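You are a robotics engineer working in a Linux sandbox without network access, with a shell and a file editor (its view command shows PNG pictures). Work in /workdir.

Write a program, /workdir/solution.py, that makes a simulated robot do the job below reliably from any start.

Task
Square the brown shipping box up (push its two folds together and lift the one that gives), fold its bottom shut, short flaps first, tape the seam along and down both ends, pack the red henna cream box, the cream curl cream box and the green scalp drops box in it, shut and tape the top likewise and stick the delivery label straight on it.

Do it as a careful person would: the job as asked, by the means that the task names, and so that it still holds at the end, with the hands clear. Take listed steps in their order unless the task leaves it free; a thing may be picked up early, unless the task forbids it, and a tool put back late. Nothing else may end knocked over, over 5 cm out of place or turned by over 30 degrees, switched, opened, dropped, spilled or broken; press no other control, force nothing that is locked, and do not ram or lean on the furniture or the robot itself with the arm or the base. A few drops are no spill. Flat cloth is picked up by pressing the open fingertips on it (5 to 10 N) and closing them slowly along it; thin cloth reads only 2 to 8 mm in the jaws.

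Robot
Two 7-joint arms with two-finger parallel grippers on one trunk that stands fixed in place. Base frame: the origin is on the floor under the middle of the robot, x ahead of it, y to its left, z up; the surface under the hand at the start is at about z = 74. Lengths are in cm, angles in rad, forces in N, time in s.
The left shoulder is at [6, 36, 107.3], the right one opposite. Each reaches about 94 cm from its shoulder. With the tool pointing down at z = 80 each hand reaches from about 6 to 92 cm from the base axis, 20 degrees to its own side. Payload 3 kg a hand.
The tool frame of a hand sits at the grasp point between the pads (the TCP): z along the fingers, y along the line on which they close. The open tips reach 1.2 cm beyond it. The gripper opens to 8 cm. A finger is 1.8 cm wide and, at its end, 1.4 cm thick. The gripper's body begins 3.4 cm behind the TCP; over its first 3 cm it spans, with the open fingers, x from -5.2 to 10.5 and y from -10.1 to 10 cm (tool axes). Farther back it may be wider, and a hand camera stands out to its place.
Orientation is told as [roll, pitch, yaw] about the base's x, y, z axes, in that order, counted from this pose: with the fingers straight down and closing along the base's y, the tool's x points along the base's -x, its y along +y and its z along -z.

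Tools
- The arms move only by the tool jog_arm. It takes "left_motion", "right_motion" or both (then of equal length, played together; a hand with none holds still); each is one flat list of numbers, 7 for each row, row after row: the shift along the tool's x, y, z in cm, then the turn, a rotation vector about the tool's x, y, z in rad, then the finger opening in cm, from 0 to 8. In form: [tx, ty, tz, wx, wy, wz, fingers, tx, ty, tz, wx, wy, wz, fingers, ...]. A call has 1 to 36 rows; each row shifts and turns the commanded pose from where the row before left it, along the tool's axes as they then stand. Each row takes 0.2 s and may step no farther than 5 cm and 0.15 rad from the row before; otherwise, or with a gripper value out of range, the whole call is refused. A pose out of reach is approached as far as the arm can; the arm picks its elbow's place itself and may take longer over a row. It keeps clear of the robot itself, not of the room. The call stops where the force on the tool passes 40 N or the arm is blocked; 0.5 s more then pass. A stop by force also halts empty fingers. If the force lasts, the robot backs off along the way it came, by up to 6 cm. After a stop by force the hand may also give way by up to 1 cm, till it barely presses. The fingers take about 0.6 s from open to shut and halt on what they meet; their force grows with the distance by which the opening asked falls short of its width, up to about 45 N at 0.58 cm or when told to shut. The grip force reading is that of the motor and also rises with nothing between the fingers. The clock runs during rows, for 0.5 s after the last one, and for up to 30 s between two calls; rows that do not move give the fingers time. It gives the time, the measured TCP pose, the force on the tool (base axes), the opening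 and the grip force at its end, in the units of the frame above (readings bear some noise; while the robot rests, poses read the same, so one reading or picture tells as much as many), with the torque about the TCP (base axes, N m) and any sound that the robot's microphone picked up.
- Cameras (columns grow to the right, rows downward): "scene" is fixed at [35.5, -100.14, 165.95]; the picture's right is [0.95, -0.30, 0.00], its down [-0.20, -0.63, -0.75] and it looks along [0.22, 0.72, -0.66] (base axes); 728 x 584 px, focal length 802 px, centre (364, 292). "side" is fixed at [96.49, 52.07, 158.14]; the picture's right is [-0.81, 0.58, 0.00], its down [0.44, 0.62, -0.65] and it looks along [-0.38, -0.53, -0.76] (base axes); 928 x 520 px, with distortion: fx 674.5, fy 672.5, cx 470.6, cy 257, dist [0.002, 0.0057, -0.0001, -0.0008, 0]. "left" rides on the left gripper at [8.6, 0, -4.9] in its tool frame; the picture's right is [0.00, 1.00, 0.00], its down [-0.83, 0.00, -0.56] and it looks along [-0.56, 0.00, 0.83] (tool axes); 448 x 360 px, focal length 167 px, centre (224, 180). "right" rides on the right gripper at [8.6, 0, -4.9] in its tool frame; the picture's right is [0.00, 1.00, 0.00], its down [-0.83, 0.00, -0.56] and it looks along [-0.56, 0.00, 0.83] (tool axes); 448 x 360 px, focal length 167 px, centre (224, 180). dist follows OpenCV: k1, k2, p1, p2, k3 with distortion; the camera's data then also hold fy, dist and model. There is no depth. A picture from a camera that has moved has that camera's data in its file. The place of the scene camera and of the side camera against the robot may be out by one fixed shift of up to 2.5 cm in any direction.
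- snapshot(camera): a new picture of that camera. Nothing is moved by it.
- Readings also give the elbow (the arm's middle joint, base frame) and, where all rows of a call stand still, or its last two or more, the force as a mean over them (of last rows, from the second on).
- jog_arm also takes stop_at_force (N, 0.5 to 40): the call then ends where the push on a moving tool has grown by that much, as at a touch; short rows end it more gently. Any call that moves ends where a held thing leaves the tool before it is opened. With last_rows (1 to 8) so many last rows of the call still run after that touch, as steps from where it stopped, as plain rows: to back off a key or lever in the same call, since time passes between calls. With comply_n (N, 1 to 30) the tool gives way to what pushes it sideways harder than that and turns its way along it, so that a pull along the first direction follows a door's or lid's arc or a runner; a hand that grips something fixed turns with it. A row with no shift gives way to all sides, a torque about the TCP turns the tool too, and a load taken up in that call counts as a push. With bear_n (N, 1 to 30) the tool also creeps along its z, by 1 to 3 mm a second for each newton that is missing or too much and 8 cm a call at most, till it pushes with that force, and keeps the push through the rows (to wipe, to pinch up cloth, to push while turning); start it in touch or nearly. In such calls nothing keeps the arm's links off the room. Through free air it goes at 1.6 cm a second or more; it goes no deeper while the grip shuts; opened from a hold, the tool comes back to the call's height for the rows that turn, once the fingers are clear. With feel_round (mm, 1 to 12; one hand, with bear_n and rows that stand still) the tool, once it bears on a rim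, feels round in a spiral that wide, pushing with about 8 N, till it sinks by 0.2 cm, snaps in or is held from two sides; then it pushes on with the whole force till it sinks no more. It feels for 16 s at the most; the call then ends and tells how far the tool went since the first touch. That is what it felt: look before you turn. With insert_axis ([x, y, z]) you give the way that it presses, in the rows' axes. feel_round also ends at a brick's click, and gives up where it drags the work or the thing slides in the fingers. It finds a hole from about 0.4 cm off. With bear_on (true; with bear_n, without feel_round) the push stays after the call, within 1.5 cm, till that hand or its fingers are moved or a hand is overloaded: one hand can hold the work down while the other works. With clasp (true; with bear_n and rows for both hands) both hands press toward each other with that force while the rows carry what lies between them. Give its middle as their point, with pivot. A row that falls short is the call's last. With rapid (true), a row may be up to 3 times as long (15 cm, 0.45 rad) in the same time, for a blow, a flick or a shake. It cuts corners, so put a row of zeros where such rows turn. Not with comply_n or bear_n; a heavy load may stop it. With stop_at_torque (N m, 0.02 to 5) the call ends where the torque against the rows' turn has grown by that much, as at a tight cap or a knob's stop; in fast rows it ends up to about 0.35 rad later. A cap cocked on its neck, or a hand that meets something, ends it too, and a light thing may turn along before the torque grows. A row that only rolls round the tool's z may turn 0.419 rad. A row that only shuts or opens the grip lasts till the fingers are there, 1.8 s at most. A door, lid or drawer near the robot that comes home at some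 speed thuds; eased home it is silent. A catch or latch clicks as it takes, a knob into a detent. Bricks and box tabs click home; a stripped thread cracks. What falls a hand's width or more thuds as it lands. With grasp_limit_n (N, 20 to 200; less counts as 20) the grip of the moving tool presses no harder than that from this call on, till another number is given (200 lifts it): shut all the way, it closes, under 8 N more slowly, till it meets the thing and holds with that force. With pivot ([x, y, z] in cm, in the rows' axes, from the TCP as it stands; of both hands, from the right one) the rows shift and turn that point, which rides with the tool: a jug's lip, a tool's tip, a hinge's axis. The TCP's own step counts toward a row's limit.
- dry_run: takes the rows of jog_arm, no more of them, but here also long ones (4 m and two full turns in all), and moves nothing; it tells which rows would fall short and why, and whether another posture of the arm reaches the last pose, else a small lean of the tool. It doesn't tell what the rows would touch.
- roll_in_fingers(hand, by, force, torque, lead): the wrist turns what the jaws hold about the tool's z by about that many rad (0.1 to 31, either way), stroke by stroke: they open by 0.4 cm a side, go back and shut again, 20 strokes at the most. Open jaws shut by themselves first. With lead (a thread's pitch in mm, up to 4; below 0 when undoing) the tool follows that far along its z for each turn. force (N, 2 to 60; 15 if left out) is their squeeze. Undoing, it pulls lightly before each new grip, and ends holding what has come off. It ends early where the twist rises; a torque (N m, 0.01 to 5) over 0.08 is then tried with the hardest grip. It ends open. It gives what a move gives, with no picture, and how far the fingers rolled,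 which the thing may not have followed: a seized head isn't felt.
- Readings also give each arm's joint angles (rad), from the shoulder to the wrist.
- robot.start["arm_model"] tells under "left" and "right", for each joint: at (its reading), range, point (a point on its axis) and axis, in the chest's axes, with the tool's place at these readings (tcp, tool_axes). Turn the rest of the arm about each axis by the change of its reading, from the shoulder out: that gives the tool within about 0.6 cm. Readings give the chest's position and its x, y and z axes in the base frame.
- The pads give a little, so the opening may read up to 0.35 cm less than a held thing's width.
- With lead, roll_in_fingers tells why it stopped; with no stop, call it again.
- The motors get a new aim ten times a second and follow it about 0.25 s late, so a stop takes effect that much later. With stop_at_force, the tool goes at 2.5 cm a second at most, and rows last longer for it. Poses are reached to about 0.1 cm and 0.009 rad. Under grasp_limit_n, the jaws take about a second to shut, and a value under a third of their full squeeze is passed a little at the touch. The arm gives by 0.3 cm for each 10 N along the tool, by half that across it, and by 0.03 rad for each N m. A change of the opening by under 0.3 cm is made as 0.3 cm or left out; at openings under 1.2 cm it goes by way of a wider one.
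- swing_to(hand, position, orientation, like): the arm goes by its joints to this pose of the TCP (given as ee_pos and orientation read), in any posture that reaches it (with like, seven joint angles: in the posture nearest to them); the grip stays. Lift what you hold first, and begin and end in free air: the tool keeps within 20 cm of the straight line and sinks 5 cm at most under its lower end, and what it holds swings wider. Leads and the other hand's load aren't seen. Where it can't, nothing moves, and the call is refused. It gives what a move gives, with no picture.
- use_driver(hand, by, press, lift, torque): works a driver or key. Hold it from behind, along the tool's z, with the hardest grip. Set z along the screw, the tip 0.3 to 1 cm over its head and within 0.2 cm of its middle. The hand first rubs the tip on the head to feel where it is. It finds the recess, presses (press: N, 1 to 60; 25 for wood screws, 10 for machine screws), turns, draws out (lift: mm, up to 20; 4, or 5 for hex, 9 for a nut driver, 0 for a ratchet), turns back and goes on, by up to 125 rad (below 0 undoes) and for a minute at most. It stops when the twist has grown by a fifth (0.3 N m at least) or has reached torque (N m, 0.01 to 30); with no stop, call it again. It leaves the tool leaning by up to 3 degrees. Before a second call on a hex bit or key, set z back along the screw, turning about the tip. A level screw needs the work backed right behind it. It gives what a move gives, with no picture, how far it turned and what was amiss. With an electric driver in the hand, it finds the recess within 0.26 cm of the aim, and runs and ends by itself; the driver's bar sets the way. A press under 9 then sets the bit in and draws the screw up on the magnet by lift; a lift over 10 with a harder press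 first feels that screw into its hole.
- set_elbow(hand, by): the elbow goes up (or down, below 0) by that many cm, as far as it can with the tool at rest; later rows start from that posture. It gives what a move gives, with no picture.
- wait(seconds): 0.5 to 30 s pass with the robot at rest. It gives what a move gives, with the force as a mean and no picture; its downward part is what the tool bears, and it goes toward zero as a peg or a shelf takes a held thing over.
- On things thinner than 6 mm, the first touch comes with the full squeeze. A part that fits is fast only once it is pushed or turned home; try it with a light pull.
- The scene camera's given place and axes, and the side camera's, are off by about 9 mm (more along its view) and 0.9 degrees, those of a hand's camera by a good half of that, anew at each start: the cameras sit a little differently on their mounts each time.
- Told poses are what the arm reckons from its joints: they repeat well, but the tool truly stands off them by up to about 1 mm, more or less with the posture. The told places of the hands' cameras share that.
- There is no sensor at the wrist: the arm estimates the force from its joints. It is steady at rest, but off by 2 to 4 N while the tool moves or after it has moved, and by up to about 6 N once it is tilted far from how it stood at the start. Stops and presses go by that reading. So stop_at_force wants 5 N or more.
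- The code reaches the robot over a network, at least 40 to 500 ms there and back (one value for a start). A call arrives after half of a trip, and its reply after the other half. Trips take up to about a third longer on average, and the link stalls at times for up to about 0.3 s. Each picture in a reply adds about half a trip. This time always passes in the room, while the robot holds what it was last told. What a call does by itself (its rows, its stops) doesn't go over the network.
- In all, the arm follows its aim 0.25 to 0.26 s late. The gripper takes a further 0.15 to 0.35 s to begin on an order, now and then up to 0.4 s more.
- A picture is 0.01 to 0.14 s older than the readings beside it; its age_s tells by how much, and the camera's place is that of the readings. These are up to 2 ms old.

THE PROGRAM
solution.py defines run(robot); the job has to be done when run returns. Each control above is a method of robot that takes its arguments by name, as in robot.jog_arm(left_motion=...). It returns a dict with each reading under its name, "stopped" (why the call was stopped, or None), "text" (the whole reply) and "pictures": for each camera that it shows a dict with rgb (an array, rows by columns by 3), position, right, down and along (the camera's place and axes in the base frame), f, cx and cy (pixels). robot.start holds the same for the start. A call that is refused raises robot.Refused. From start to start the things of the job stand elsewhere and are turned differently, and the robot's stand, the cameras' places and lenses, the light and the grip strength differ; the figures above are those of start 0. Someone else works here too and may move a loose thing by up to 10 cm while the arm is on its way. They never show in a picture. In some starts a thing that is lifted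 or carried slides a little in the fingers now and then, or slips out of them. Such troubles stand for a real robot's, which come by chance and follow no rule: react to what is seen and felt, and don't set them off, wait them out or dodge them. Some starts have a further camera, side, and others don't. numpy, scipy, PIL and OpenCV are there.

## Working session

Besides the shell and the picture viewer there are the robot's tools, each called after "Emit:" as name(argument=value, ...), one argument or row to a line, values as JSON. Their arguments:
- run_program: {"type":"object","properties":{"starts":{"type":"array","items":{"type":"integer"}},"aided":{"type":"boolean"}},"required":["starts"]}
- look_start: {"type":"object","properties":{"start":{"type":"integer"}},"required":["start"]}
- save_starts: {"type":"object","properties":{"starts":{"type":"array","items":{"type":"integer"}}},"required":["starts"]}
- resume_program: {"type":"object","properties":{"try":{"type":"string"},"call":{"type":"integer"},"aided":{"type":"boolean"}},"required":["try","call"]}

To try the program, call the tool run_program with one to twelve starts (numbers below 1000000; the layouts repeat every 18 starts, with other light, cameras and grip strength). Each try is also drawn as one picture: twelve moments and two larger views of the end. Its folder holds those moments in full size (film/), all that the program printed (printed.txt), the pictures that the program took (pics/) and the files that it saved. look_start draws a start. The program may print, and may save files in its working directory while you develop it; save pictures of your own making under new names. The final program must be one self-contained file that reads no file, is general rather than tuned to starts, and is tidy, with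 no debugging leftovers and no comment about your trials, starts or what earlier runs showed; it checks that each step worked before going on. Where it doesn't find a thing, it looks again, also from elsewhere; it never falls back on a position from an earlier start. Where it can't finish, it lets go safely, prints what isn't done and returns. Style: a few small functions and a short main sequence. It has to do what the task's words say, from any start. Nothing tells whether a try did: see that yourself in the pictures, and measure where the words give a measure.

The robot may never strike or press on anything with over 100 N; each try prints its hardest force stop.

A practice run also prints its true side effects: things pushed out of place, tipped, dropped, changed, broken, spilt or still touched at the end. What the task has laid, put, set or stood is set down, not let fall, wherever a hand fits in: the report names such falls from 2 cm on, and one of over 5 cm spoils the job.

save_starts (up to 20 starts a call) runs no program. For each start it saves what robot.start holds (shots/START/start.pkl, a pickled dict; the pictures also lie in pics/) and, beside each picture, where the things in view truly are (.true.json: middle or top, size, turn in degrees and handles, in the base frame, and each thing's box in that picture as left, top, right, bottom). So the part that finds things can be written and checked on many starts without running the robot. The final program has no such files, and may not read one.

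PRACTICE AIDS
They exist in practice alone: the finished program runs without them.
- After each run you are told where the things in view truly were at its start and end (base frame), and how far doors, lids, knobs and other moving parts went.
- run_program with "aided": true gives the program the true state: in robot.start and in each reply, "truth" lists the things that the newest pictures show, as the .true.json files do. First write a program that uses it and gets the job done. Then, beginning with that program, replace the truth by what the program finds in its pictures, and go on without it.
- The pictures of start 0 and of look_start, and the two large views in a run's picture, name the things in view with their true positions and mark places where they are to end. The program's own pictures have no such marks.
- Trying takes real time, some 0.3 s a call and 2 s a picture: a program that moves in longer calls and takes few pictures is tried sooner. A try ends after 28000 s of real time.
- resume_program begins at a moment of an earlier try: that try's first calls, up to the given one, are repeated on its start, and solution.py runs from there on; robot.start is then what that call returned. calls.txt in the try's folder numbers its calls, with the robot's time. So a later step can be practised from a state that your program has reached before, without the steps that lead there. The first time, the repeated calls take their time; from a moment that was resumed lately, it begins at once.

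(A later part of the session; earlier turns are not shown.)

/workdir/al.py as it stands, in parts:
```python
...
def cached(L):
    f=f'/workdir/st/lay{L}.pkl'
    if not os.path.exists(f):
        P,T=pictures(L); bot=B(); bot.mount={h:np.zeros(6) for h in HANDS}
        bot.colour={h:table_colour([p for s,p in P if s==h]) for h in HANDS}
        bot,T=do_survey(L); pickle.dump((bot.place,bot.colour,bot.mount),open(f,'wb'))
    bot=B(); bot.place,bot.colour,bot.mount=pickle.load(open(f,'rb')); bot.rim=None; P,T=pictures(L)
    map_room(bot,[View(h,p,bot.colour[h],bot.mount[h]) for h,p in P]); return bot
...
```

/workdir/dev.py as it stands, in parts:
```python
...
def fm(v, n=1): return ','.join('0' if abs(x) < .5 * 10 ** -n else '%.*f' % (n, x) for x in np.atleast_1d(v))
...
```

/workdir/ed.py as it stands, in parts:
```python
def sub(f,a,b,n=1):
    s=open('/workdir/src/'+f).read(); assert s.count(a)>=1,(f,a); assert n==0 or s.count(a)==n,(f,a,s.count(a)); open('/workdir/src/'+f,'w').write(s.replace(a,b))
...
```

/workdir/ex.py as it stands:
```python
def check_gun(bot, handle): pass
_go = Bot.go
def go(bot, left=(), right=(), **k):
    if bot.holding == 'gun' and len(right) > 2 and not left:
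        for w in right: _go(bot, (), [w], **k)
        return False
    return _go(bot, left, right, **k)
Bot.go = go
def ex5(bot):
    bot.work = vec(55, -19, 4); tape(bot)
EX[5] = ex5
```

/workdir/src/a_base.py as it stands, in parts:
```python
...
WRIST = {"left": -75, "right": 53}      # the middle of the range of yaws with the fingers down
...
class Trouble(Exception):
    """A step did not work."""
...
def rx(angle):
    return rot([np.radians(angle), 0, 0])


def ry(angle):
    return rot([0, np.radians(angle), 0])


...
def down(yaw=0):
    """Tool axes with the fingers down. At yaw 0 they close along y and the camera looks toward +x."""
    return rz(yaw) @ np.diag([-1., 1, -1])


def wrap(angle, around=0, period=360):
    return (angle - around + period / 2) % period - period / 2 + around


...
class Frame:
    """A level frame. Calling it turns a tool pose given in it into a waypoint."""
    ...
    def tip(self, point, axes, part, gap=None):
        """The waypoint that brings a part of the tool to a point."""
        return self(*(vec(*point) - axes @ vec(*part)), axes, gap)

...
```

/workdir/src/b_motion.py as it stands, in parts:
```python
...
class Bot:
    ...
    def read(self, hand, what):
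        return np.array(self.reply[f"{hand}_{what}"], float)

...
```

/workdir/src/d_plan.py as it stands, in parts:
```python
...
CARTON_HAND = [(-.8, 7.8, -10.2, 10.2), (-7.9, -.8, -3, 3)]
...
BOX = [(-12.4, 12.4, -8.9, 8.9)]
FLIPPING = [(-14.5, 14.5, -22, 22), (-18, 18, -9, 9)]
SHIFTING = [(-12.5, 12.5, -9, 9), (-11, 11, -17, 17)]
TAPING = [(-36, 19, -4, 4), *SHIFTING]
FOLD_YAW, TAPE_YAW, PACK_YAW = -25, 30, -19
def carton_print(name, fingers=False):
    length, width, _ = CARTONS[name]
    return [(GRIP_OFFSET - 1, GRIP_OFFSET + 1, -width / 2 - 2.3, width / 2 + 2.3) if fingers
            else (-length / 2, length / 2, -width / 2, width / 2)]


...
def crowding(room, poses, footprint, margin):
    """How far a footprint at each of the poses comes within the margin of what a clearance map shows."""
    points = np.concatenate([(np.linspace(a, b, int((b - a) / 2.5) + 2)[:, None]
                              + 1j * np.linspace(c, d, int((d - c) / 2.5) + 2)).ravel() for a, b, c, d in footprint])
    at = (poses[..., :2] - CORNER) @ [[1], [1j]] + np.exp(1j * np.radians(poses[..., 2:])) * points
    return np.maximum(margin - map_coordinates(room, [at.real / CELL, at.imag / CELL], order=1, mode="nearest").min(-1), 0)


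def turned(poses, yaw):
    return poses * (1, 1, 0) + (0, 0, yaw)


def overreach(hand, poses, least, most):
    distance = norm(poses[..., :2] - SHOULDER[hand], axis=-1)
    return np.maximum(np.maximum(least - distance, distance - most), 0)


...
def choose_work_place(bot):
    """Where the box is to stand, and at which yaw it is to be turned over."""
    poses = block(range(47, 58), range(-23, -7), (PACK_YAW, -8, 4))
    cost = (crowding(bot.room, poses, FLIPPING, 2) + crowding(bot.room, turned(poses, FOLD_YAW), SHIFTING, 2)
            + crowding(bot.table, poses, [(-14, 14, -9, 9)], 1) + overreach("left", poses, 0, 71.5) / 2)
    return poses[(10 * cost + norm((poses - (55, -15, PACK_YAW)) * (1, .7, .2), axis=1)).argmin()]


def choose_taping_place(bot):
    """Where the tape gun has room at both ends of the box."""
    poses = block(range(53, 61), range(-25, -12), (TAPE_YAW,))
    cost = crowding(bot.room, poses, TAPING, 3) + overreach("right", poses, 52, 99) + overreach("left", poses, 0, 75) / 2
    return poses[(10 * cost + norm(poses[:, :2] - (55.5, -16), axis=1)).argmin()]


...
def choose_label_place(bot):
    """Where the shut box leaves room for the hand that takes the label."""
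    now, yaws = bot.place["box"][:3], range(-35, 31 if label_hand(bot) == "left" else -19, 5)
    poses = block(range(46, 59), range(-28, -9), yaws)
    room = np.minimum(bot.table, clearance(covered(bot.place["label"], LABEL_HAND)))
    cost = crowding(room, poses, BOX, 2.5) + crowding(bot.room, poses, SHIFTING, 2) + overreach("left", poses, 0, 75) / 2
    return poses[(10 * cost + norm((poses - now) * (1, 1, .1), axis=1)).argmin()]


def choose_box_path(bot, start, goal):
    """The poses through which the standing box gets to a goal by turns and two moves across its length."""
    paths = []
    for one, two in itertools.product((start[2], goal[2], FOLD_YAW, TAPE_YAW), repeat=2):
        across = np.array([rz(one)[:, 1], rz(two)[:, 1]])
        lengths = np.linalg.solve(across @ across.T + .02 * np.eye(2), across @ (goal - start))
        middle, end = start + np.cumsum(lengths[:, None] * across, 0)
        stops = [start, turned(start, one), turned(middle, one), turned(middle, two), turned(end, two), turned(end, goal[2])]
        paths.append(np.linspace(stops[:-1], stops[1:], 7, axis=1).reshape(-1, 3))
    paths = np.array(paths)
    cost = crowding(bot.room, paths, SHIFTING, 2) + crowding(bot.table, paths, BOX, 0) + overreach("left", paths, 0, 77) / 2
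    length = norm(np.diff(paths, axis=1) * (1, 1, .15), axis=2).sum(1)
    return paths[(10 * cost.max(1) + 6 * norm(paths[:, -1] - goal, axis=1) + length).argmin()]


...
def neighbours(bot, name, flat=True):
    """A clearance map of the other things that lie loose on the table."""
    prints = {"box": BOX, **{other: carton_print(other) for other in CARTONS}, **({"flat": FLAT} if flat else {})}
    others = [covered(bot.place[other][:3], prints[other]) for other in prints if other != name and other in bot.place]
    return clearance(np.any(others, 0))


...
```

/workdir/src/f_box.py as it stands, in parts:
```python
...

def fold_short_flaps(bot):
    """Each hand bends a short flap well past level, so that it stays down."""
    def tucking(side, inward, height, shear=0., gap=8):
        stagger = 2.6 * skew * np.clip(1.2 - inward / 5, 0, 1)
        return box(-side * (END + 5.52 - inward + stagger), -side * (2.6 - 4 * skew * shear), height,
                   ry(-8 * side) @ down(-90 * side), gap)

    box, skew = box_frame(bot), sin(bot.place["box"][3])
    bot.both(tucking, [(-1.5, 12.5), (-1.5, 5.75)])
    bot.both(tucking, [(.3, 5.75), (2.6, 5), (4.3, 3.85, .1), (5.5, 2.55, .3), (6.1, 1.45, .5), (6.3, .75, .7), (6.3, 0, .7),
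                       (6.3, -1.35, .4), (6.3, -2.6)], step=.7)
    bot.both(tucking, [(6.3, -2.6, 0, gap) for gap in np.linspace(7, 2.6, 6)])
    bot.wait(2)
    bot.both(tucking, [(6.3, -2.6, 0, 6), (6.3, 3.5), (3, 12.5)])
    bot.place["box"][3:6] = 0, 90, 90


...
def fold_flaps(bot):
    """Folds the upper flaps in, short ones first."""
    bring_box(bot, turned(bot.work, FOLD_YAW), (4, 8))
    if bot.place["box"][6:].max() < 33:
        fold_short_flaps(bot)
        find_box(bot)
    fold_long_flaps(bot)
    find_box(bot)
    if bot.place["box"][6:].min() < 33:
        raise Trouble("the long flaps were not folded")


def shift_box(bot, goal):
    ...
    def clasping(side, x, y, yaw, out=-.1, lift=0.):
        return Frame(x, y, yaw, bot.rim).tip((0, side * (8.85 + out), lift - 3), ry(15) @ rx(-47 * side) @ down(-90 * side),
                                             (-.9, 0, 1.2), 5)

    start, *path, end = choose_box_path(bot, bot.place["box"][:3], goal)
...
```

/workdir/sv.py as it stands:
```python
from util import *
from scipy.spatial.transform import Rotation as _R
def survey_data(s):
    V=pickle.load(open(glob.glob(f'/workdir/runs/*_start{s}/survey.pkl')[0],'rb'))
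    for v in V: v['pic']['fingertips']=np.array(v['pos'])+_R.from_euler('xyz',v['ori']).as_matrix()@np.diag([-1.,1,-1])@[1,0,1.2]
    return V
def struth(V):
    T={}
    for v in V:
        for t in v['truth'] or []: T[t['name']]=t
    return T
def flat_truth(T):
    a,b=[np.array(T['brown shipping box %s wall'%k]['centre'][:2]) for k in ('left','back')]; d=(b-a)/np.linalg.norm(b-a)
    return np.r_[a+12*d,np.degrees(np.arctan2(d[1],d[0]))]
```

```bash
cd /workdir; cat dev.py build.sh lg.sh tl.sh nv.py ed.py
```

```text
# ================= dev harness
import pickle, os, time, traceback, json
CFG = %CFG%
LOG = open('log.txt', 'a', buffering=1); TRUTH = {}; NOTES = []; N = [0]; BOT = [None]; EX = {}
def fm(v, n=1): return ','.join('0' if abs(x) < .5 * 10 ** -n else '%.*f' % (n, x) for x in np.atleast_1d(v))
def log(*a): print(*a, file=LOG)
def brief(T):
    o = {}
    for n, t in T.items():
        if 'now' in t:
            k = ''.join(w[0] for w in n.split()[1:])
            if k == 'bw': o['W'] = 180 - t['now']
            elif k[1] == 'w': o['W'] = t['now']
            elif abs(t['now']) > 1.5 and not (k[1] == 'b' and abs(t['now'] - 90) < 1): o[k[:2]] = t['now']
    s = ' '.join('%s=%.0f' % kv for kv in sorted(o.items()))
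    if 'box' in T: b = T['box']; s += f" B {fm(b['centre'])} y{b['yaw']:.0f} t{b['tilt']}"
    return s
class Spy:
    def __init__(s, r): s.r, s.start, s.Refused, s.lastb, s.seen = r, r.start, r.Refused, '', []
    def __getattr__(s, name):
        def call(**kw):
            R = getattr(s.r, name)(**kw); N[0] += 1; BOT[0].now = R.get('t', 0)
            T = {t['name'].replace('brown shipping box', 'box'): t for t in R.get('truth') or []}
            for t in T.values(): t['n'] = N[0]
            TRUTH.update(T)
            fr = [f for f in traceback.extract_stack()[:-1] if f.name not in ('go', 'both', 'look', 'picture', '<listcomp>', 'swing', 'home', 'wait', 'release')][-1]
            t = f"#{N[0]} {fr.name}:{fr.lineno} {name[:4]} {kw.get('camera', '')}"
            if 'left_ee_pos' in R:
                for h in HANDS:
                    if h + '_motion' in kw or kw.get('hand') == h:
                        t += f" |{h[0]} {fm(R[h + '_ee_pos'])} e {fm(np.array(R[h + '_ee_pos']) - BOT[0].aim[h][0]) if name == 'jog_arm' else ''} F {fm(R[h + '_force'], 0)} g{R[h + '_finger_gap']:.1f}" + (f"/{R[h + '_grip_force']:.0f}" if R[h + '_grip_force'] > 3 else '')
                        if CFG.get('q') or 'out of reach' in R['text']: t += ' q' + fm(R[h + '_joint angles']) + ' E' + fm(R[h + '_elbow'], 0)
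                        if h == 'right' and BOT[0].holding == 'gun': t += ' T%.2f' % (vec(*R['right_ft_torque']) @ Rotation.from_euler('xyz', R['right_orientation']).as_matrix() @ down() @ GUN_LEAN.T)[2]
                ex = [l for l in R['text'].split('\n') if not l.startswith(('t:', 'left_', 'right_', 'chest', 'stops so far', 'left joints', 'right joints')) and l not in s.seen and not (l.startswith('hardest') and s.seen.append(l))]
                if ex: t += ' !! ' + ' '.join(ex).replace('the force on the tool', 'F').split('; the commanded')[0][:260]
            hn = BOT[0].holding
            if hn and hn != 'box' and 'left_ee_pos' in R:
                tn = dict(red='red henna cream box', cream='cream curl cream box', green='green scalp drops box', label='delivery label', gun='red tape gun')[hn]
                if tn in T:
                    h = 'right' if hn == 'gun' else 'left'; A = Rotation.from_euler('xyz', R[h + '_orientation']).as_matrix() @ down()
                    t += f" H {fm((vec(*T[tn]['centre']) - R[h + '_ee_pos']) @ A @ (GUN_LEAN.T if hn == 'gun' else np.eye(3)), 2 if hn == 'gun' else 1)} t{T[tn].get('tilt')}"
            b = brief(T)
            if b and b != s.lastb: t += ' || ' + b; s.lastb = b
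            log(t); return R
        return call
def true_pose(name):
    T = TRUTH
    try:
        if name == 'flat':
            a, b = [vec(*T[k]['centre'][:2]) for k in ('box left wall', 'box back wall')]; d = (b - a) / norm(b - a)
            return vec(*a + 12 * d, np.degrees(np.arctan2(d[1], d[0])))
        if name == 'gun':
            g = T['red tape gun']; return vec(*(vec(*g['centre']) + rz(g['yaw']) @ vec(-5.36, -1.67, 0))[:2], g['yaw'])
        if name in ('box', 'tube'):
            f, k = vec(*T['box']['centre']), vec(*T['box back wall']['centre']); W = 180 - T['box back wall']['now']; y = T['box']['yaw']
            if name == 'tube': return vec(*(f + rz(y) @ vec(8.5, 0, 0))[:2], y, W)
            y = wrap(y, 0, 180); d = (k - f) @ rz(y)
            return vec(*(f + k)[:2] / 2, y, d[0] / d[1])
        t = T[dict(red='red henna cream box', cream='cream curl cream box', green='green scalp drops box', label='delivery label')[name]]
        return vec(*t['centre'][:2], t['yaw'] + 90)
    except KeyError: return None
def err(name, p):
    t = true_pose(name)
    return '' if t is None else 'err ' + fm([*(p - t)[:2], wrap(p[2] - t[2], 0, 180), *(p[3:len(t)] - t[3:])], 2)
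_View = View
class View(_View):
    def __init__(s, hand, picture, table, mount): _View.__init__(s, hand, picture, table, mount); s.raw = (hand, picture, table, mount.copy())
def note(bot, tag, views, *r):
    if r:
        t = true_pose('box' if r[2] else 'tube'); e = ''
        if t is not None:
            if r[2]: t[3] = np.degrees(np.arctan(t[3]))
            else: t[:2] += (rz(t[2]) @ (-8.5 + 8.6 * cos(t[3]), 0, 0))[:2]; t[3] = 90 - t[3]
            e = 'err ' + fm(r[1][:4] - t)
        log('    box', r[2], fm(r[1]), 'q%.2f' % r[0], e)
    pickle.dump(dict(tag=tag, n=N[0], views=[v.raw for v in views], truth=dict(TRUTH), place={k: np.array(v) for k, v in bot.place.items()}, rim=bot.rim,
                     aim=dict(bot.aim), pose={h: bot.pose(h) for h in HANDS}, true={k: true_pose(k) for k in ('box', 'tube', 'gun', 'label')}), open('n%03d_%s.pkl' % (N[0], tag), 'wb'))
_fit = fit
def fit(views, models, guesses, *a, **k):
    t = time.process_time(); P, Q = _fit(views, models, guesses, *a, **k)
    for m, p, q in zip(models, P, Q):
        n = [k for k in MODELS if MODELS[k] is m]
        if n: log('    fit', *n, fm(p), 'q%.2f' % q, err(n[0], p) if n else '', 't%.1f' % (time.process_time() - t))
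    if k.get('calibrate'): note(BOT[0], 'survey', views)
    return P, Q
def variant():
    for k in range(99):
        try: os.mkdir(f'/workdir/st/v{k}'); log('VARIANT', k); print('variant', k); return k
        except FileExistsError: pass
def run(robot):
    import glob
    first = 0
    if robot.start.get('t', 1) > 0:
        files = sorted(glob.glob('/workdir/runs/*_' + os.getcwd().split('_')[-1] + '/state*.pkl'))[::-1]
        for f in files:
            state, n, T = pickle.load(open(f, 'rb'))
            if n and -.1 < robot.start['t'] - state['reply']['t'] < CFG.get('tol', 3.5) and CFG.get('src', '') in f: break
        else: print('no state', robot.start['t'], os.getcwd(), len(files)); return
        first = int(f.split('state')[1][:-4]); bot = BOT[0] = Bot(Spy(robot)) if 'left_ee_pos' in robot.start else Bot.__new__(Bot)
        bot.sounds = []; bot.__dict__.update(state); bot.robot = Spy(robot); TRUTH.update(T); N[0] = n; log('from', f)
    else: bot = BOT[0] = Bot(Spy(robot))
    for k in range(first, CFG.get('last', len(STEPS) - 1) + 1):
        pickle.dump(({a: b for a, b in bot.__dict__.items() if a != 'robot'}, N[0], TRUTH), open(f'state{k}.pkl', 'wb'))
        log(f"== {k} {STEPS[k][0]} call {N[0]} t {bot.reply['t']:.0f}")
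        def step(b, f=EX.get(k, STEPS[k][1])):
            try: f(b)
            except Exception as e:
                log('XX', ' <- '.join(f'{f.name}:{f.lineno}' for f in traceback.extract_tb(e.__traceback__)[::-1][:-1]), repr(e)[:200]); print('step', k, 'call', N[0], end=' ')
                if 'truth' in robot.start or 1:
                    for c in ('scene',):
                        try: bot.robot.snapshot(camera=c)
                        except Exception: pass
                raise
        try: ok = step(bot) or True if CFG.get('once') else attempt(bot, step)
        except Exception as e: ok = False; print(repr(e)[:150])
        if not ok: print('FAILED', k, STEPS[k][0], 'call', N[0]); return
        if k == 0 and bot.work is not None: log('    work', fm(bot.work))
    if 'last' not in CFG: attempt(bot, let_go)
    print('done', N[0], bot.reply['t'])
#!/bin/bash
# build.sh -> final solution ; build.sh "dict(...)" [ex.py] -> with dev harness (and an experiment)
cd /workdir; cat src/*.py > solution.py; rm -rf st/v[0-9]*
if [ -n "$1" ]; then python3 - "$1" <<'Q'
import sys
open('/workdir/solution.py','a').write(open('/workdir/dev.py').read().replace('%CFG%',sys.argv[1]))
Q
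fi
[ -n "$2" ] && cat $2 >> solution.py
cd /tmp && python3 -c "exec(open('/workdir/solution.py').read())" && wc -l /workdir/solution.py
#!/bin/bash
# lg.sh RUN from to [width]: log lines between two call numbers
awk -v a=$2 -v b=$3 '/^#/{n=substr($1,2)+0} n>=a&&n<=b' /workdir/runs/$1/log.txt | grep -v " snap " | sed 's/ jog_  */ /; s/ g8.0//g; s/ e 0,0,0 / /g' | cut -c1-${4:-190}
#!/bin/bash
# tl.sh RUN : compact taping log
grep -v " snap \|^    fit" /workdir/runs/$1/log.txt | sed -n '/take_gun/,$p' | sed 's/ || .* B / B /; s/ || .*//; s/go:[0-9]* //; s/ jog_  */ /; s/ e [-0-9.,]* / /g; s/ g8.0//g; s/!! heard://; s/|[rl] [-0-9.,]* //g; s/ q[-0-9.,]*//g; s/:[0-9]* / /' | cut -c1-${2:-130}
# offline access to notes
import pickle,glob,sys,os
src=''.join(open(f).read() for f in sorted(glob.glob('/workdir/src/*.py'))); exec(src)
def load(f):
    d=pickle.load(open(f,'rb')); d['V']=[View(*v) for v in d['views']]; d['f']=f.split('runs/')[-1]; return d
def notes(pat): return [load(f) for p in pat.split(',') for f in sorted(glob.glob('/workdir/runs/'+p))]
def sheet(ims,cols,w=None,name='a'):
    if w: ims=[cv2.resize(i,(w,int(w*i.shape[0]/i.shape[1])),interpolation=cv2.INTER_AREA if w<i.shape[1] else cv2.INTER_CUBIC) for i in ims]
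    ims=list(ims)+[ims[0]*0]*(-len(ims)%cols)
    cv2.imwrite(f'/workdir/v/{name}.png',np.vstack([np.hstack(ims[k:k+cols]) for k in range(0,len(ims),cols)])[...,::-1])
def pic(d,k,g=.7): return np.ascontiguousarray((255*(d['views'][k][1]['rgb']/255.)**g).astype('u1'))
def txt(i,t): cv2.putText(i,t,(3,14),0,.45,(255,255,0),1); return i
def fm(v,n=1): return ','.join('%.*f'%(n,x) for x in np.atleast_1d(v))
def sub(f,a,b,n=1):
    s=open('/workdir/src/'+f).read(); assert s.count(a)>=1,(f,a); assert n==0 or s.count(a)==n,(f,a,s.count(a)); open('/workdir/src/'+f,'w').write(s.replace(a,b))
def between(f,a,b,new):
    s=open('/workdir/src/'+f).read(); i=s.index(a); j=s.index(b,i) if b else len(s); open('/workdir/src/'+f,'w').write(s[:i]+new+s[j:])
```

```bash
cd /workdir; cat al.py pl.py
```

```text
# all 18 layouts' surveys, offline
import pickle,glob,time,sys
import kin
from sv import survey_data,struth
exec(open('/workdir/nv.py').read())
def note(*a): pass
def log(*a): pass
def pictures(L):
    fs=[f for f in sorted(glob.glob(f'/workdir/runs/*/n015_survey.pkl')) if int(f.split('start')[1].split('/')[0])==L]
    if fs:
        d=pickle.load(open(fs[-1],'rb')); return [(v[0],v[1]) for v in d['views']],d['truth']
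    V=survey_data(L+18); return [(v['hand'],v['pic']) for v in V],struth(V)
class B: pass
def do_survey(L,pics=None):
    bot=B(); bot.attempt=0; bot.mount={h:np.zeros(6) for h in HANDS}; bot.rim=None
    P,T=pics or pictures(L); globals()['tour']=lambda b,l:P
    survey(bot); return bot,T
def cached(L):
    f=f'/workdir/st/lay{L}.pkl'
    if not os.path.exists(f):
        P,T=pictures(L); bot=B(); bot.mount={h:np.zeros(6) for h in HANDS}
        bot.colour={h:table_colour([p for s,p in P if s==h]) for h in HANDS}
        bot,T=do_survey(L); pickle.dump((bot.place,bot.colour,bot.mount),open(f,'wb'))
    bot=B(); bot.place,bot.colour,bot.mount=pickle.load(open(f,'rb')); bot.rim=None; P,T=pictures(L)
    map_room(bot,[View(h,p,bot.colour[h],bot.mount[h]) for h,p in P]); return bot
Q0={'left':np.array([.2,-.4,0,2.4,0,1.1,.3]),'right':np.array([-.1,-.3,-.2,2.4,-.1,1.1,-.2])}
def track(h,route,q=None):
    a=kin.ARM[h]; q=Q0[h] if q is None else q; p,R=a.fk(q)[:2]; worst=9; err=0
    for pose in interpolate({h:(p,R,0)},{h:route},4,9):
        p,R,_=pose[h]; q,e=a.ik(p,R,q,14,pref=q+.15*(np.array([0,0,0,2,0,1.2,q[6]])-q)); err=max(err,e); worst=min(worst,a.margin(q))
    return q,worst,err
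exec(open('/workdir/al.py').read())
f=lambda v:','.join('%.0f'%x for x in v)
def draw(im,pose,fp,col):
    for a,b,c,d in fp:
        q=Frame(*pose[:3]).world([(a,c,0),(b,c,0),(b,d,0),(a,d,0)])[:,:2]
        cv2.polylines(im,[((q-CORNER)/CELL*1.5).astype(int)[:,::-1].copy()],True,col,1)
def plan(s):
    bot=cached(s); t=time.time(); bot.work,bot.taping=choose_work_place(bot),choose_taping_place(bot); path=choose_flat_path(bot); zone=work_zone(bot,path)
    im=np.dstack([(bot.table>0)*80+(bot.room>0)*60+zone*40]*3).astype('u1'); im=cv2.resize(im,None,fx=1.5,fy=1.5)
    for p in path[[0,14]]: draw(im,p,FLAT,(255,160,0))
    draw(im,bot.work,FLIPPING,(0,0,255)); draw(im,bot.taping,TAPING,(255,255,0)); draw(im,bot.place['label'],FEEDER+LABEL_HAND,(255,255,255))
    o=''
    for n in CARTONS: draw(im,bot.place[n],carton_print(n),(255,0,0))
    for k in range(4):
        w=[n for n in CARTONS if crowding(clearance(zone), bot.place[n], carton_print(n), .7)]
        if not w: break
        n=max(w,key=lambda name: bot.place[name][1] + 99 * choose_grasp(bot, name)[1])
        if not choose_grasp(bot,n)[1]: o+=' NUDGE '+f(choose_nudge(bot,n)[-1]-bot.place[n])
        bot.place[n]=choose_parking(bot,n,zone); o+=' %s>%s'%(n[0:2],f(bot.place[n])); draw(im,bot.place[n],carton_print(n),(0,255,0))
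    del bot.place['flat']; bot.place['box']=turned(bot.work,PACK_YAW)
    for n in CARTONS:
        if not choose_grasp(bot,n)[1]: o+=' late NUDGE %s '%n+f(choose_nudge(bot,n)[-1]-bot.place[n])
    bot.place['box']=bot.taping; lab=choose_label_place(bot); draw(im,lab,BOX,(255,0,255)); c=''
    for a,b in ((turned(bot.work,FOLD_YAW),bot.taping),(bot.taping,bot.work),(bot.taping,lab)):
        P=choose_box_path(bot,a,b); c+=' %.1f/%.0f'%(bot and 2-crowding(bot.room,P,SHIFTING,2).max(),norm(np.diff(P,axis=0)[:,:2],axis=1).sum())+('!%.1f'%norm(P[-1]-b) if norm(P[-1]-b)>1 else '')
    print(s,'W',f(bot.work),'%.1f'%(3-crowding(bot.room,bot.work,FLIPPING,3)),'T',f(bot.taping[:2]),'%.1f'%(3-crowding(bot.room,bot.taping,TAPING,3)),'L',label_hand(bot)[0],f(lab),'sh',c,'flat',f(path[-1]),'%.1f %.1f'%(4-crowding(bot.room,path[-1],FLAT,4),3-crowding(bot.room,path,FLAT,3).max()),o)
    im=im[::-1,::-1].copy(); cv2.putText(im,str(s),(4,16),0,.6,(255,255,0),2); return im[:,60:440]
sheet([plan(s) for s in (map(int,sys.argv[1:]) if sys.argv[1:] else range(18))],4)
```

```bash
cd /workdir; cat > t.py <<'E'
exec(open('/workdir/al.py').read())
for s in (13,14):
    bot=cached(s); bot.work,bot.taping=choose_work_place(bot),choose_taping_place(bot)
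    bot.place['box']=bot.taping; lab=choose_label_place(bot)
    print(s,'label',fm(bot.place['label']),'gun',fm(bot.place['gun']),'work',bot.work,'tap',bot.taping,'lab',lab)
    for a,b in ((turned(bot.work,FOLD_YAW),bot.taping),(bot.taping,bot.work),(turned(bot.work,PACK_YAW),turned(bot.work,FOLD_YAW)),(bot.taping,lab)):
        o=fm(a,0)
        for k in range(4):
            P=choose_box_path(bot,a,b); a=P[-1]; o+=' -> '+fm(a)+' (c%.1f box%.1f)'%(2-crowding(bot.room,P,SHIFTING,2).max(),2-crowding(bot.room,P,BOX,2).max())
            if norm((a-b)[:2])<2.5: break
        print('  ',o)
E
python3 t.py
```

```text
13 label 68.7,-0.5,2.0 gun 66.4,-64.1,3.1 work [ 47. -19.   4.] tap [ 56. -22.  30.] lab [ 52. -23.   0.]
   47,-19,-25 -> 50.5,-25.1,30.0 (c2.0 box2.0) -> 50.5,-25.1,30.0 (c2.0 box2.0) -> 50.5,-25.1,30.0 (c2.0 box2.0) -> 50.5,-25.1,30.0 (c2.0 box2.0)
   56,-22,30 -> 48.2,-18.7,4.0 (c2.0 box2.0)
   47,-19,-19 -> 47.0,-19.0,-25.0 (c2.0 box2.0)
   56,-22,30 -> 52.5,-22.9,0.0 (c-1.0 box1.1)
14 label 68.3,7.3,10.3 gun 49.8,-74.9,18.5 work [ 50. -19. -19.] tap [ 55. -16.  30.] lab [ 55. -18.  10.]
   50,-19,-25 -> 52.0,-14.7,30.0 (c1.1 box2.0) -> 53.3,-16.9,30.0 (c2.0 box2.0)
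   55,-16,30 -> 53.6,-20.2,-19.0 (c0.9 box2.0) -> 53.5,-20.2,-19.0 (c2.0 box2.0) -> 53.5,-20.2,-19.0 (c2.0 box2.0) -> 53.5,-20.2,-19.0 (c2.0 box2.0)
   50,-19,-19 -> 50.0,-19.0,-25.0 (c2.0 box2.0)
   55,-16,30 -> 55.9,-17.5,10.0 (c1.7 box2.0)
```

```bash
cd /workdir; cat > t.py <<'E'
exec(open('ed.py').read())
sub('d_plan.py','''SHIFTING = [(-12.5, 12.5, -9, 9), (-11, 11, -17, 17)]
TAPING = [(-36, 19, -4, 4), *SHIFTING]''','''TAPING = [(-36, 19, -4, 4), *BOX]''')
sub('d_plan.py','''    cost = (crowding(bot.room, poses, FLIPPING, 2) + crowding(bot.room, turned(poses, FOLD_YAW), SHIFTING, 2)
            + crowding(bot.table, poses, [(-14, 14, -9, 9)], 1) + overreach("left", poses, 0, 71.5) / 2)''',
'''    cost = (crowding(bot.room, poses, FLIPPING, 2) + crowding(bot.table, poses, [(-14, 14, -9, 9)], 1)
            + overreach("left", poses, 0, 71.5) / 2)''')
sub('d_plan.py','crowding(room, poses, BOX, 2.5) + crowding(bot.room, poses, SHIFTING, 2) + overreach','crowding(room, poses, BOX, 2.5) + overreach')
sub('d_plan.py','crowding(bot.room, paths, SHIFTING, 2) + crowding(bot.table, paths, BOX, 0) + overreach("left", paths, 0, 77) / 2','crowding(bot.room, paths, BOX, 3) + crowding(bot.table, paths, BOX, 0) + overreach("left", paths, 0, 81)')
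sub('d_plan.py','across @ across.T + .02 * np.eye(2)','across @ across.T + .01 * np.eye(2)')
sub('f_box.py','''        return Frame(x, y, yaw, bot.rim).tip((0, side * (8.85 + out), lift - 3), ry(15) @ rx(-47 * side) @ down(-90 * side),
                                             (-.9, 0, 1.2), 5)
''','''        lean = rx(-15 * side) if folded(bot) else ry(15) @ rx(-47 * side)
        return Frame(x, y, yaw, bot.rim).tip((0, side * (8.85 + out), lift - 2.3), lean @ down(-90 * side), (-.9, 0, 1.2), 5)
''')
sub('f_box.py','''def fold_short_flaps(bot):''','''def folded(bot):
    """Whether both long flaps lean in."""
    return bot.place["box"][6:].min() > 33


def fold_short_flaps(bot):''')
sub('f_box.py','''    if bot.place["box"][6:].min() < 33:
        raise Trouble("the long''','''    if not folded(bot):
        raise Trouble("the long''')
E
python3 t.py; sed -i 's/SHIFTING,2/BOX,2/' pl.py; python3 pl.py
```

```text
0 W 54,-16,4 2.2 T 55,-17 3.0 L l 52,-23,-10 sh  2.0/2 2.0/3 2.0/7 flat 56,-25,-90 3.5 1.0  re>46,25,-150
1 W 55,-15,-19 3.0 T 55,-16 3.0 L l 55,-16,30 sh  2.0/1 2.0/1 2.0/0 flat 58,-23,-95 4.0 1.1  re>52,25,0 cr>38,18,-90
2 W 55,-15,-19 3.0 T 55,-16 3.0 L l 55,-16,30 sh  2.0/1 2.0/1 2.0/0 flat 54,-13,-105 4.0 -1.4  re>55,26,-60
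3 W 53,-12,-8 2.3 T 55,-16 3.0 L l 53,-19,10 sh  2.0/5 2.0/5 2.0/5 flat 57,-26,-95 3.5 -0.3  cr>52,20,-90 gr>61,18,-90 re>43,22,-90
4 W 54,-15,-19 2.1 T 55,-16 3.0 L l 48,-20,25 sh  2.0/2 2.0/2 2.0/15 flat 57,-22,-95 3.8 3.0  cr>52,19,-90 NUDGE -3,0,0 re>43,20,-90
5 W 55,-15,-19 3.0 T 55,-16 3.0 L l 54,-17,30 sh  2.0/1 2.0/1 2.0/0!1.4 flat 58,-23,-95 4.0 3.0  re>52,19,-60
6 W 55,-15,-8 2.1 T 55,-16 3.0 L l 55,-17,25 sh  2.0/1 2.0/1 2.0/1 flat 58,-24,-95 3.9 1.1  cr>48,18,-90 NUDGE 0,0,0 re>38,18,-90
7 W 55,-15,-19 3.0 T 55,-16 3.0 L l 55,-16,30 sh  2.0/1 2.0/1 2.0/0 flat 55,-17,-100 4.0 3.0  re>46,20,-90 late NUDGE green -1,2,0
8 W 55,-15,-19 3.0 T 55,-16 3.0 L r 51,-17,-20 sh  2.0/1 2.0/1 2.0/9 flat 58,-23,-95 4.0 3.0  gr>52,19,-90 cr>43,18,-90
9 W 55,-15,-19 3.0 T 55,-16 3.0 L l 55,-16,30 sh  2.0/1 2.0/1 2.0/0 flat 56,-22,-105 3.6 -1.4  re>43,24,-90
10 W 54,-16,-19 2.2 T 55,-16 3.0 L l 55,-19,-5 sh  2.0/2 2.0/2 2.0/3 flat 55,-15,-85 3.8 2.0  cr>50,19,-150 re>48,28,-150
11 W 55,-15,-19 3.0 T 55,-16 3.0 L l 55,-16,30 sh  2.0/1 2.0/1 2.0/0 flat 58,-23,-100 4.0 3.0  cr>48,20,-90 re>38,18,-90
12 W 55,-15,-19 3.0 T 55,-16 3.0 L l 55,-16,30 sh  2.0/1 2.0/1 2.0/0 flat 58,-23,-95 4.0 2.6  late NUDGE red -2,1,0
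13 W 47,-18,4 2.1 T 56,-22 3.0 L l 52,-23,0 sh  2.0/19 2.0/30 2.0/1!4.0 flat 49,-21,-80 3.8 2.3  re>61,19,-120 late NUDGE cream 0,9,0
14 W 50,-19,-19 2.4 T 55,-16 3.0 L l 55,-18,10 sh  2.0/11 2.0/12 2.0/3 flat 57,-27,-80 4.0 3.0  cr>58,20,-60 re>42,22,-150
15 W 55,-15,-8 2.1 T 55,-16 3.0 L l 53,-20,5 sh  2.0/1 2.0/1 2.0/5 flat 58,-23,-85 4.0 1.4  cr>60,18,-90 re>49,31,-30
16 W 55,-15,-19 3.0 T 55,-16 3.0 L l 50,-21,10 sh  2.0/1 2.0/1 2.0/11 flat 58,-23,-95 4.0 0.0  cr>52,19,-120 re>43,22,-120 late NUDGE green -1,2,0
17 W 54,-17,-8 2.0 T 55,-16 3.0 L l 55,-20,-5 sh  2.0/2 2.0/3 2.0/4 flat 54,-21,-100 4.0 2.9  re>48,18,-90
```

```bash
cd /workdir; cat > t.py <<'E'
exec(open('ed.py').read())
sub('d_plan.py','''    return paths[(10 * cost.max(1) + 6 * norm(paths[:, -1] - goal, axis=1) + length).argmin()]''',
'''    return paths[(10 * cost.max(1) + 25 * np.maximum(norm(paths[:, -1] - goal, axis=1) - 1.2, 0) + length).argmin()]''')
E
python3 t.py; cat > t.py <<'E'
exec(open('/workdir/al.py').read())
for s,n in ((6,'red'),(4,'red'),(7,'green'),(12,'red'),(13,'cream'),(16,'green')):
    bot=cached(s); print(s,n,{k:fm(v,0) for k,v in bot.place.items()})
    poses = np.array([turned(bot.place[n], wrap(bot.place[n][2] + half, WRIST["left"])) for half in (0, 180)])
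    print('   ',poses[:,2].round(), 'hand',crowding(bot.room, poses, CARTON_HAND, .6).round(1),'nb',crowding(neighbours(bot, n, False), poses, carton_print(n, True), 0).round(1),'yaw',(np.maximum(abs(poses[:, 2] - WRIST["left"]) - 125, 0) / 5).round(1),'reach',overreach("left", poses, 26, 78).round(1))
E
python3 t.py
```

```text
6 red {'green': '58,23,53', 'cream': '53,7,-96', 'red': '68,-5,-22', 'flat': '65,-31,-194', 'label': '80,3,-3', 'gun': '68,-63,32'}
    [ -22. -202.] hand [4.1 0. ] nb [0. 0.] yaw [0.  0.3] reach [0. 0.]
4 red {'green': '67,23,-37', 'cream': '68,9,22', 'red': '68,-3,-19', 'flat': '54,-28,-83', 'label': '82,-4,18', 'gun': '56,-66,18'}
    [ -19. -199.] hand [1.2 1.5] nb [0. 0.] yaw [0. 0.] reach [0. 0.]
7 green {'green': '68,32,7', 'cream': '59,18,-2', 'red': '54,8,6', 'flat': '54,-19,-120', 'label': '73,17,24', 'gun': '52,-61,31'}
    [   7. -173.] hand [3.1 1. ] nb [0. 0.] yaw [0. 0.] reach [0. 0.]
12 red {'green': '68,27,4', 'cream': '37,13,72', 'red': '65,13,-5', 'flat': '57,-17,-71', 'label': '79,12,-0', 'gun': '72,-53,0'}
    [  -5. -185.] hand [1.1 1.1] nb [0. 0.] yaw [0. 0.] reach [0. 0.]
13 cream {'green': '50,20,67', 'cream': '72,10,-3', 'red': '48,2,1', 'flat': '68,-22,-1', 'label': '69,-0,2', 'gun': '66,-64,3'}
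    [  -3. -183.] hand [6.9 6.8] nb [0. 0.] yaw [0. 0.] reach [0. 0.]
16 green {'green': '78,7,78', 'cream': '57,3,9', 'red': '61,-11,-4', 'flat': '70,-40,-72', 'label': '86,-8,12', 'gun': '62,-70,-8'}
    [  78. -102.] hand [0. 1.] nb [0. 0.] yaw [5.6 0. ] reach [0. 0.]
```

```bash
cd /workdir; sed -i 's/WRIST\["left"\]) - 125, 0)/WRIST["left"]) - 135, 0)/' src/d_plan.py; ./build.sh "dict()"
```

```text
1373 /workdir/solution.py
```

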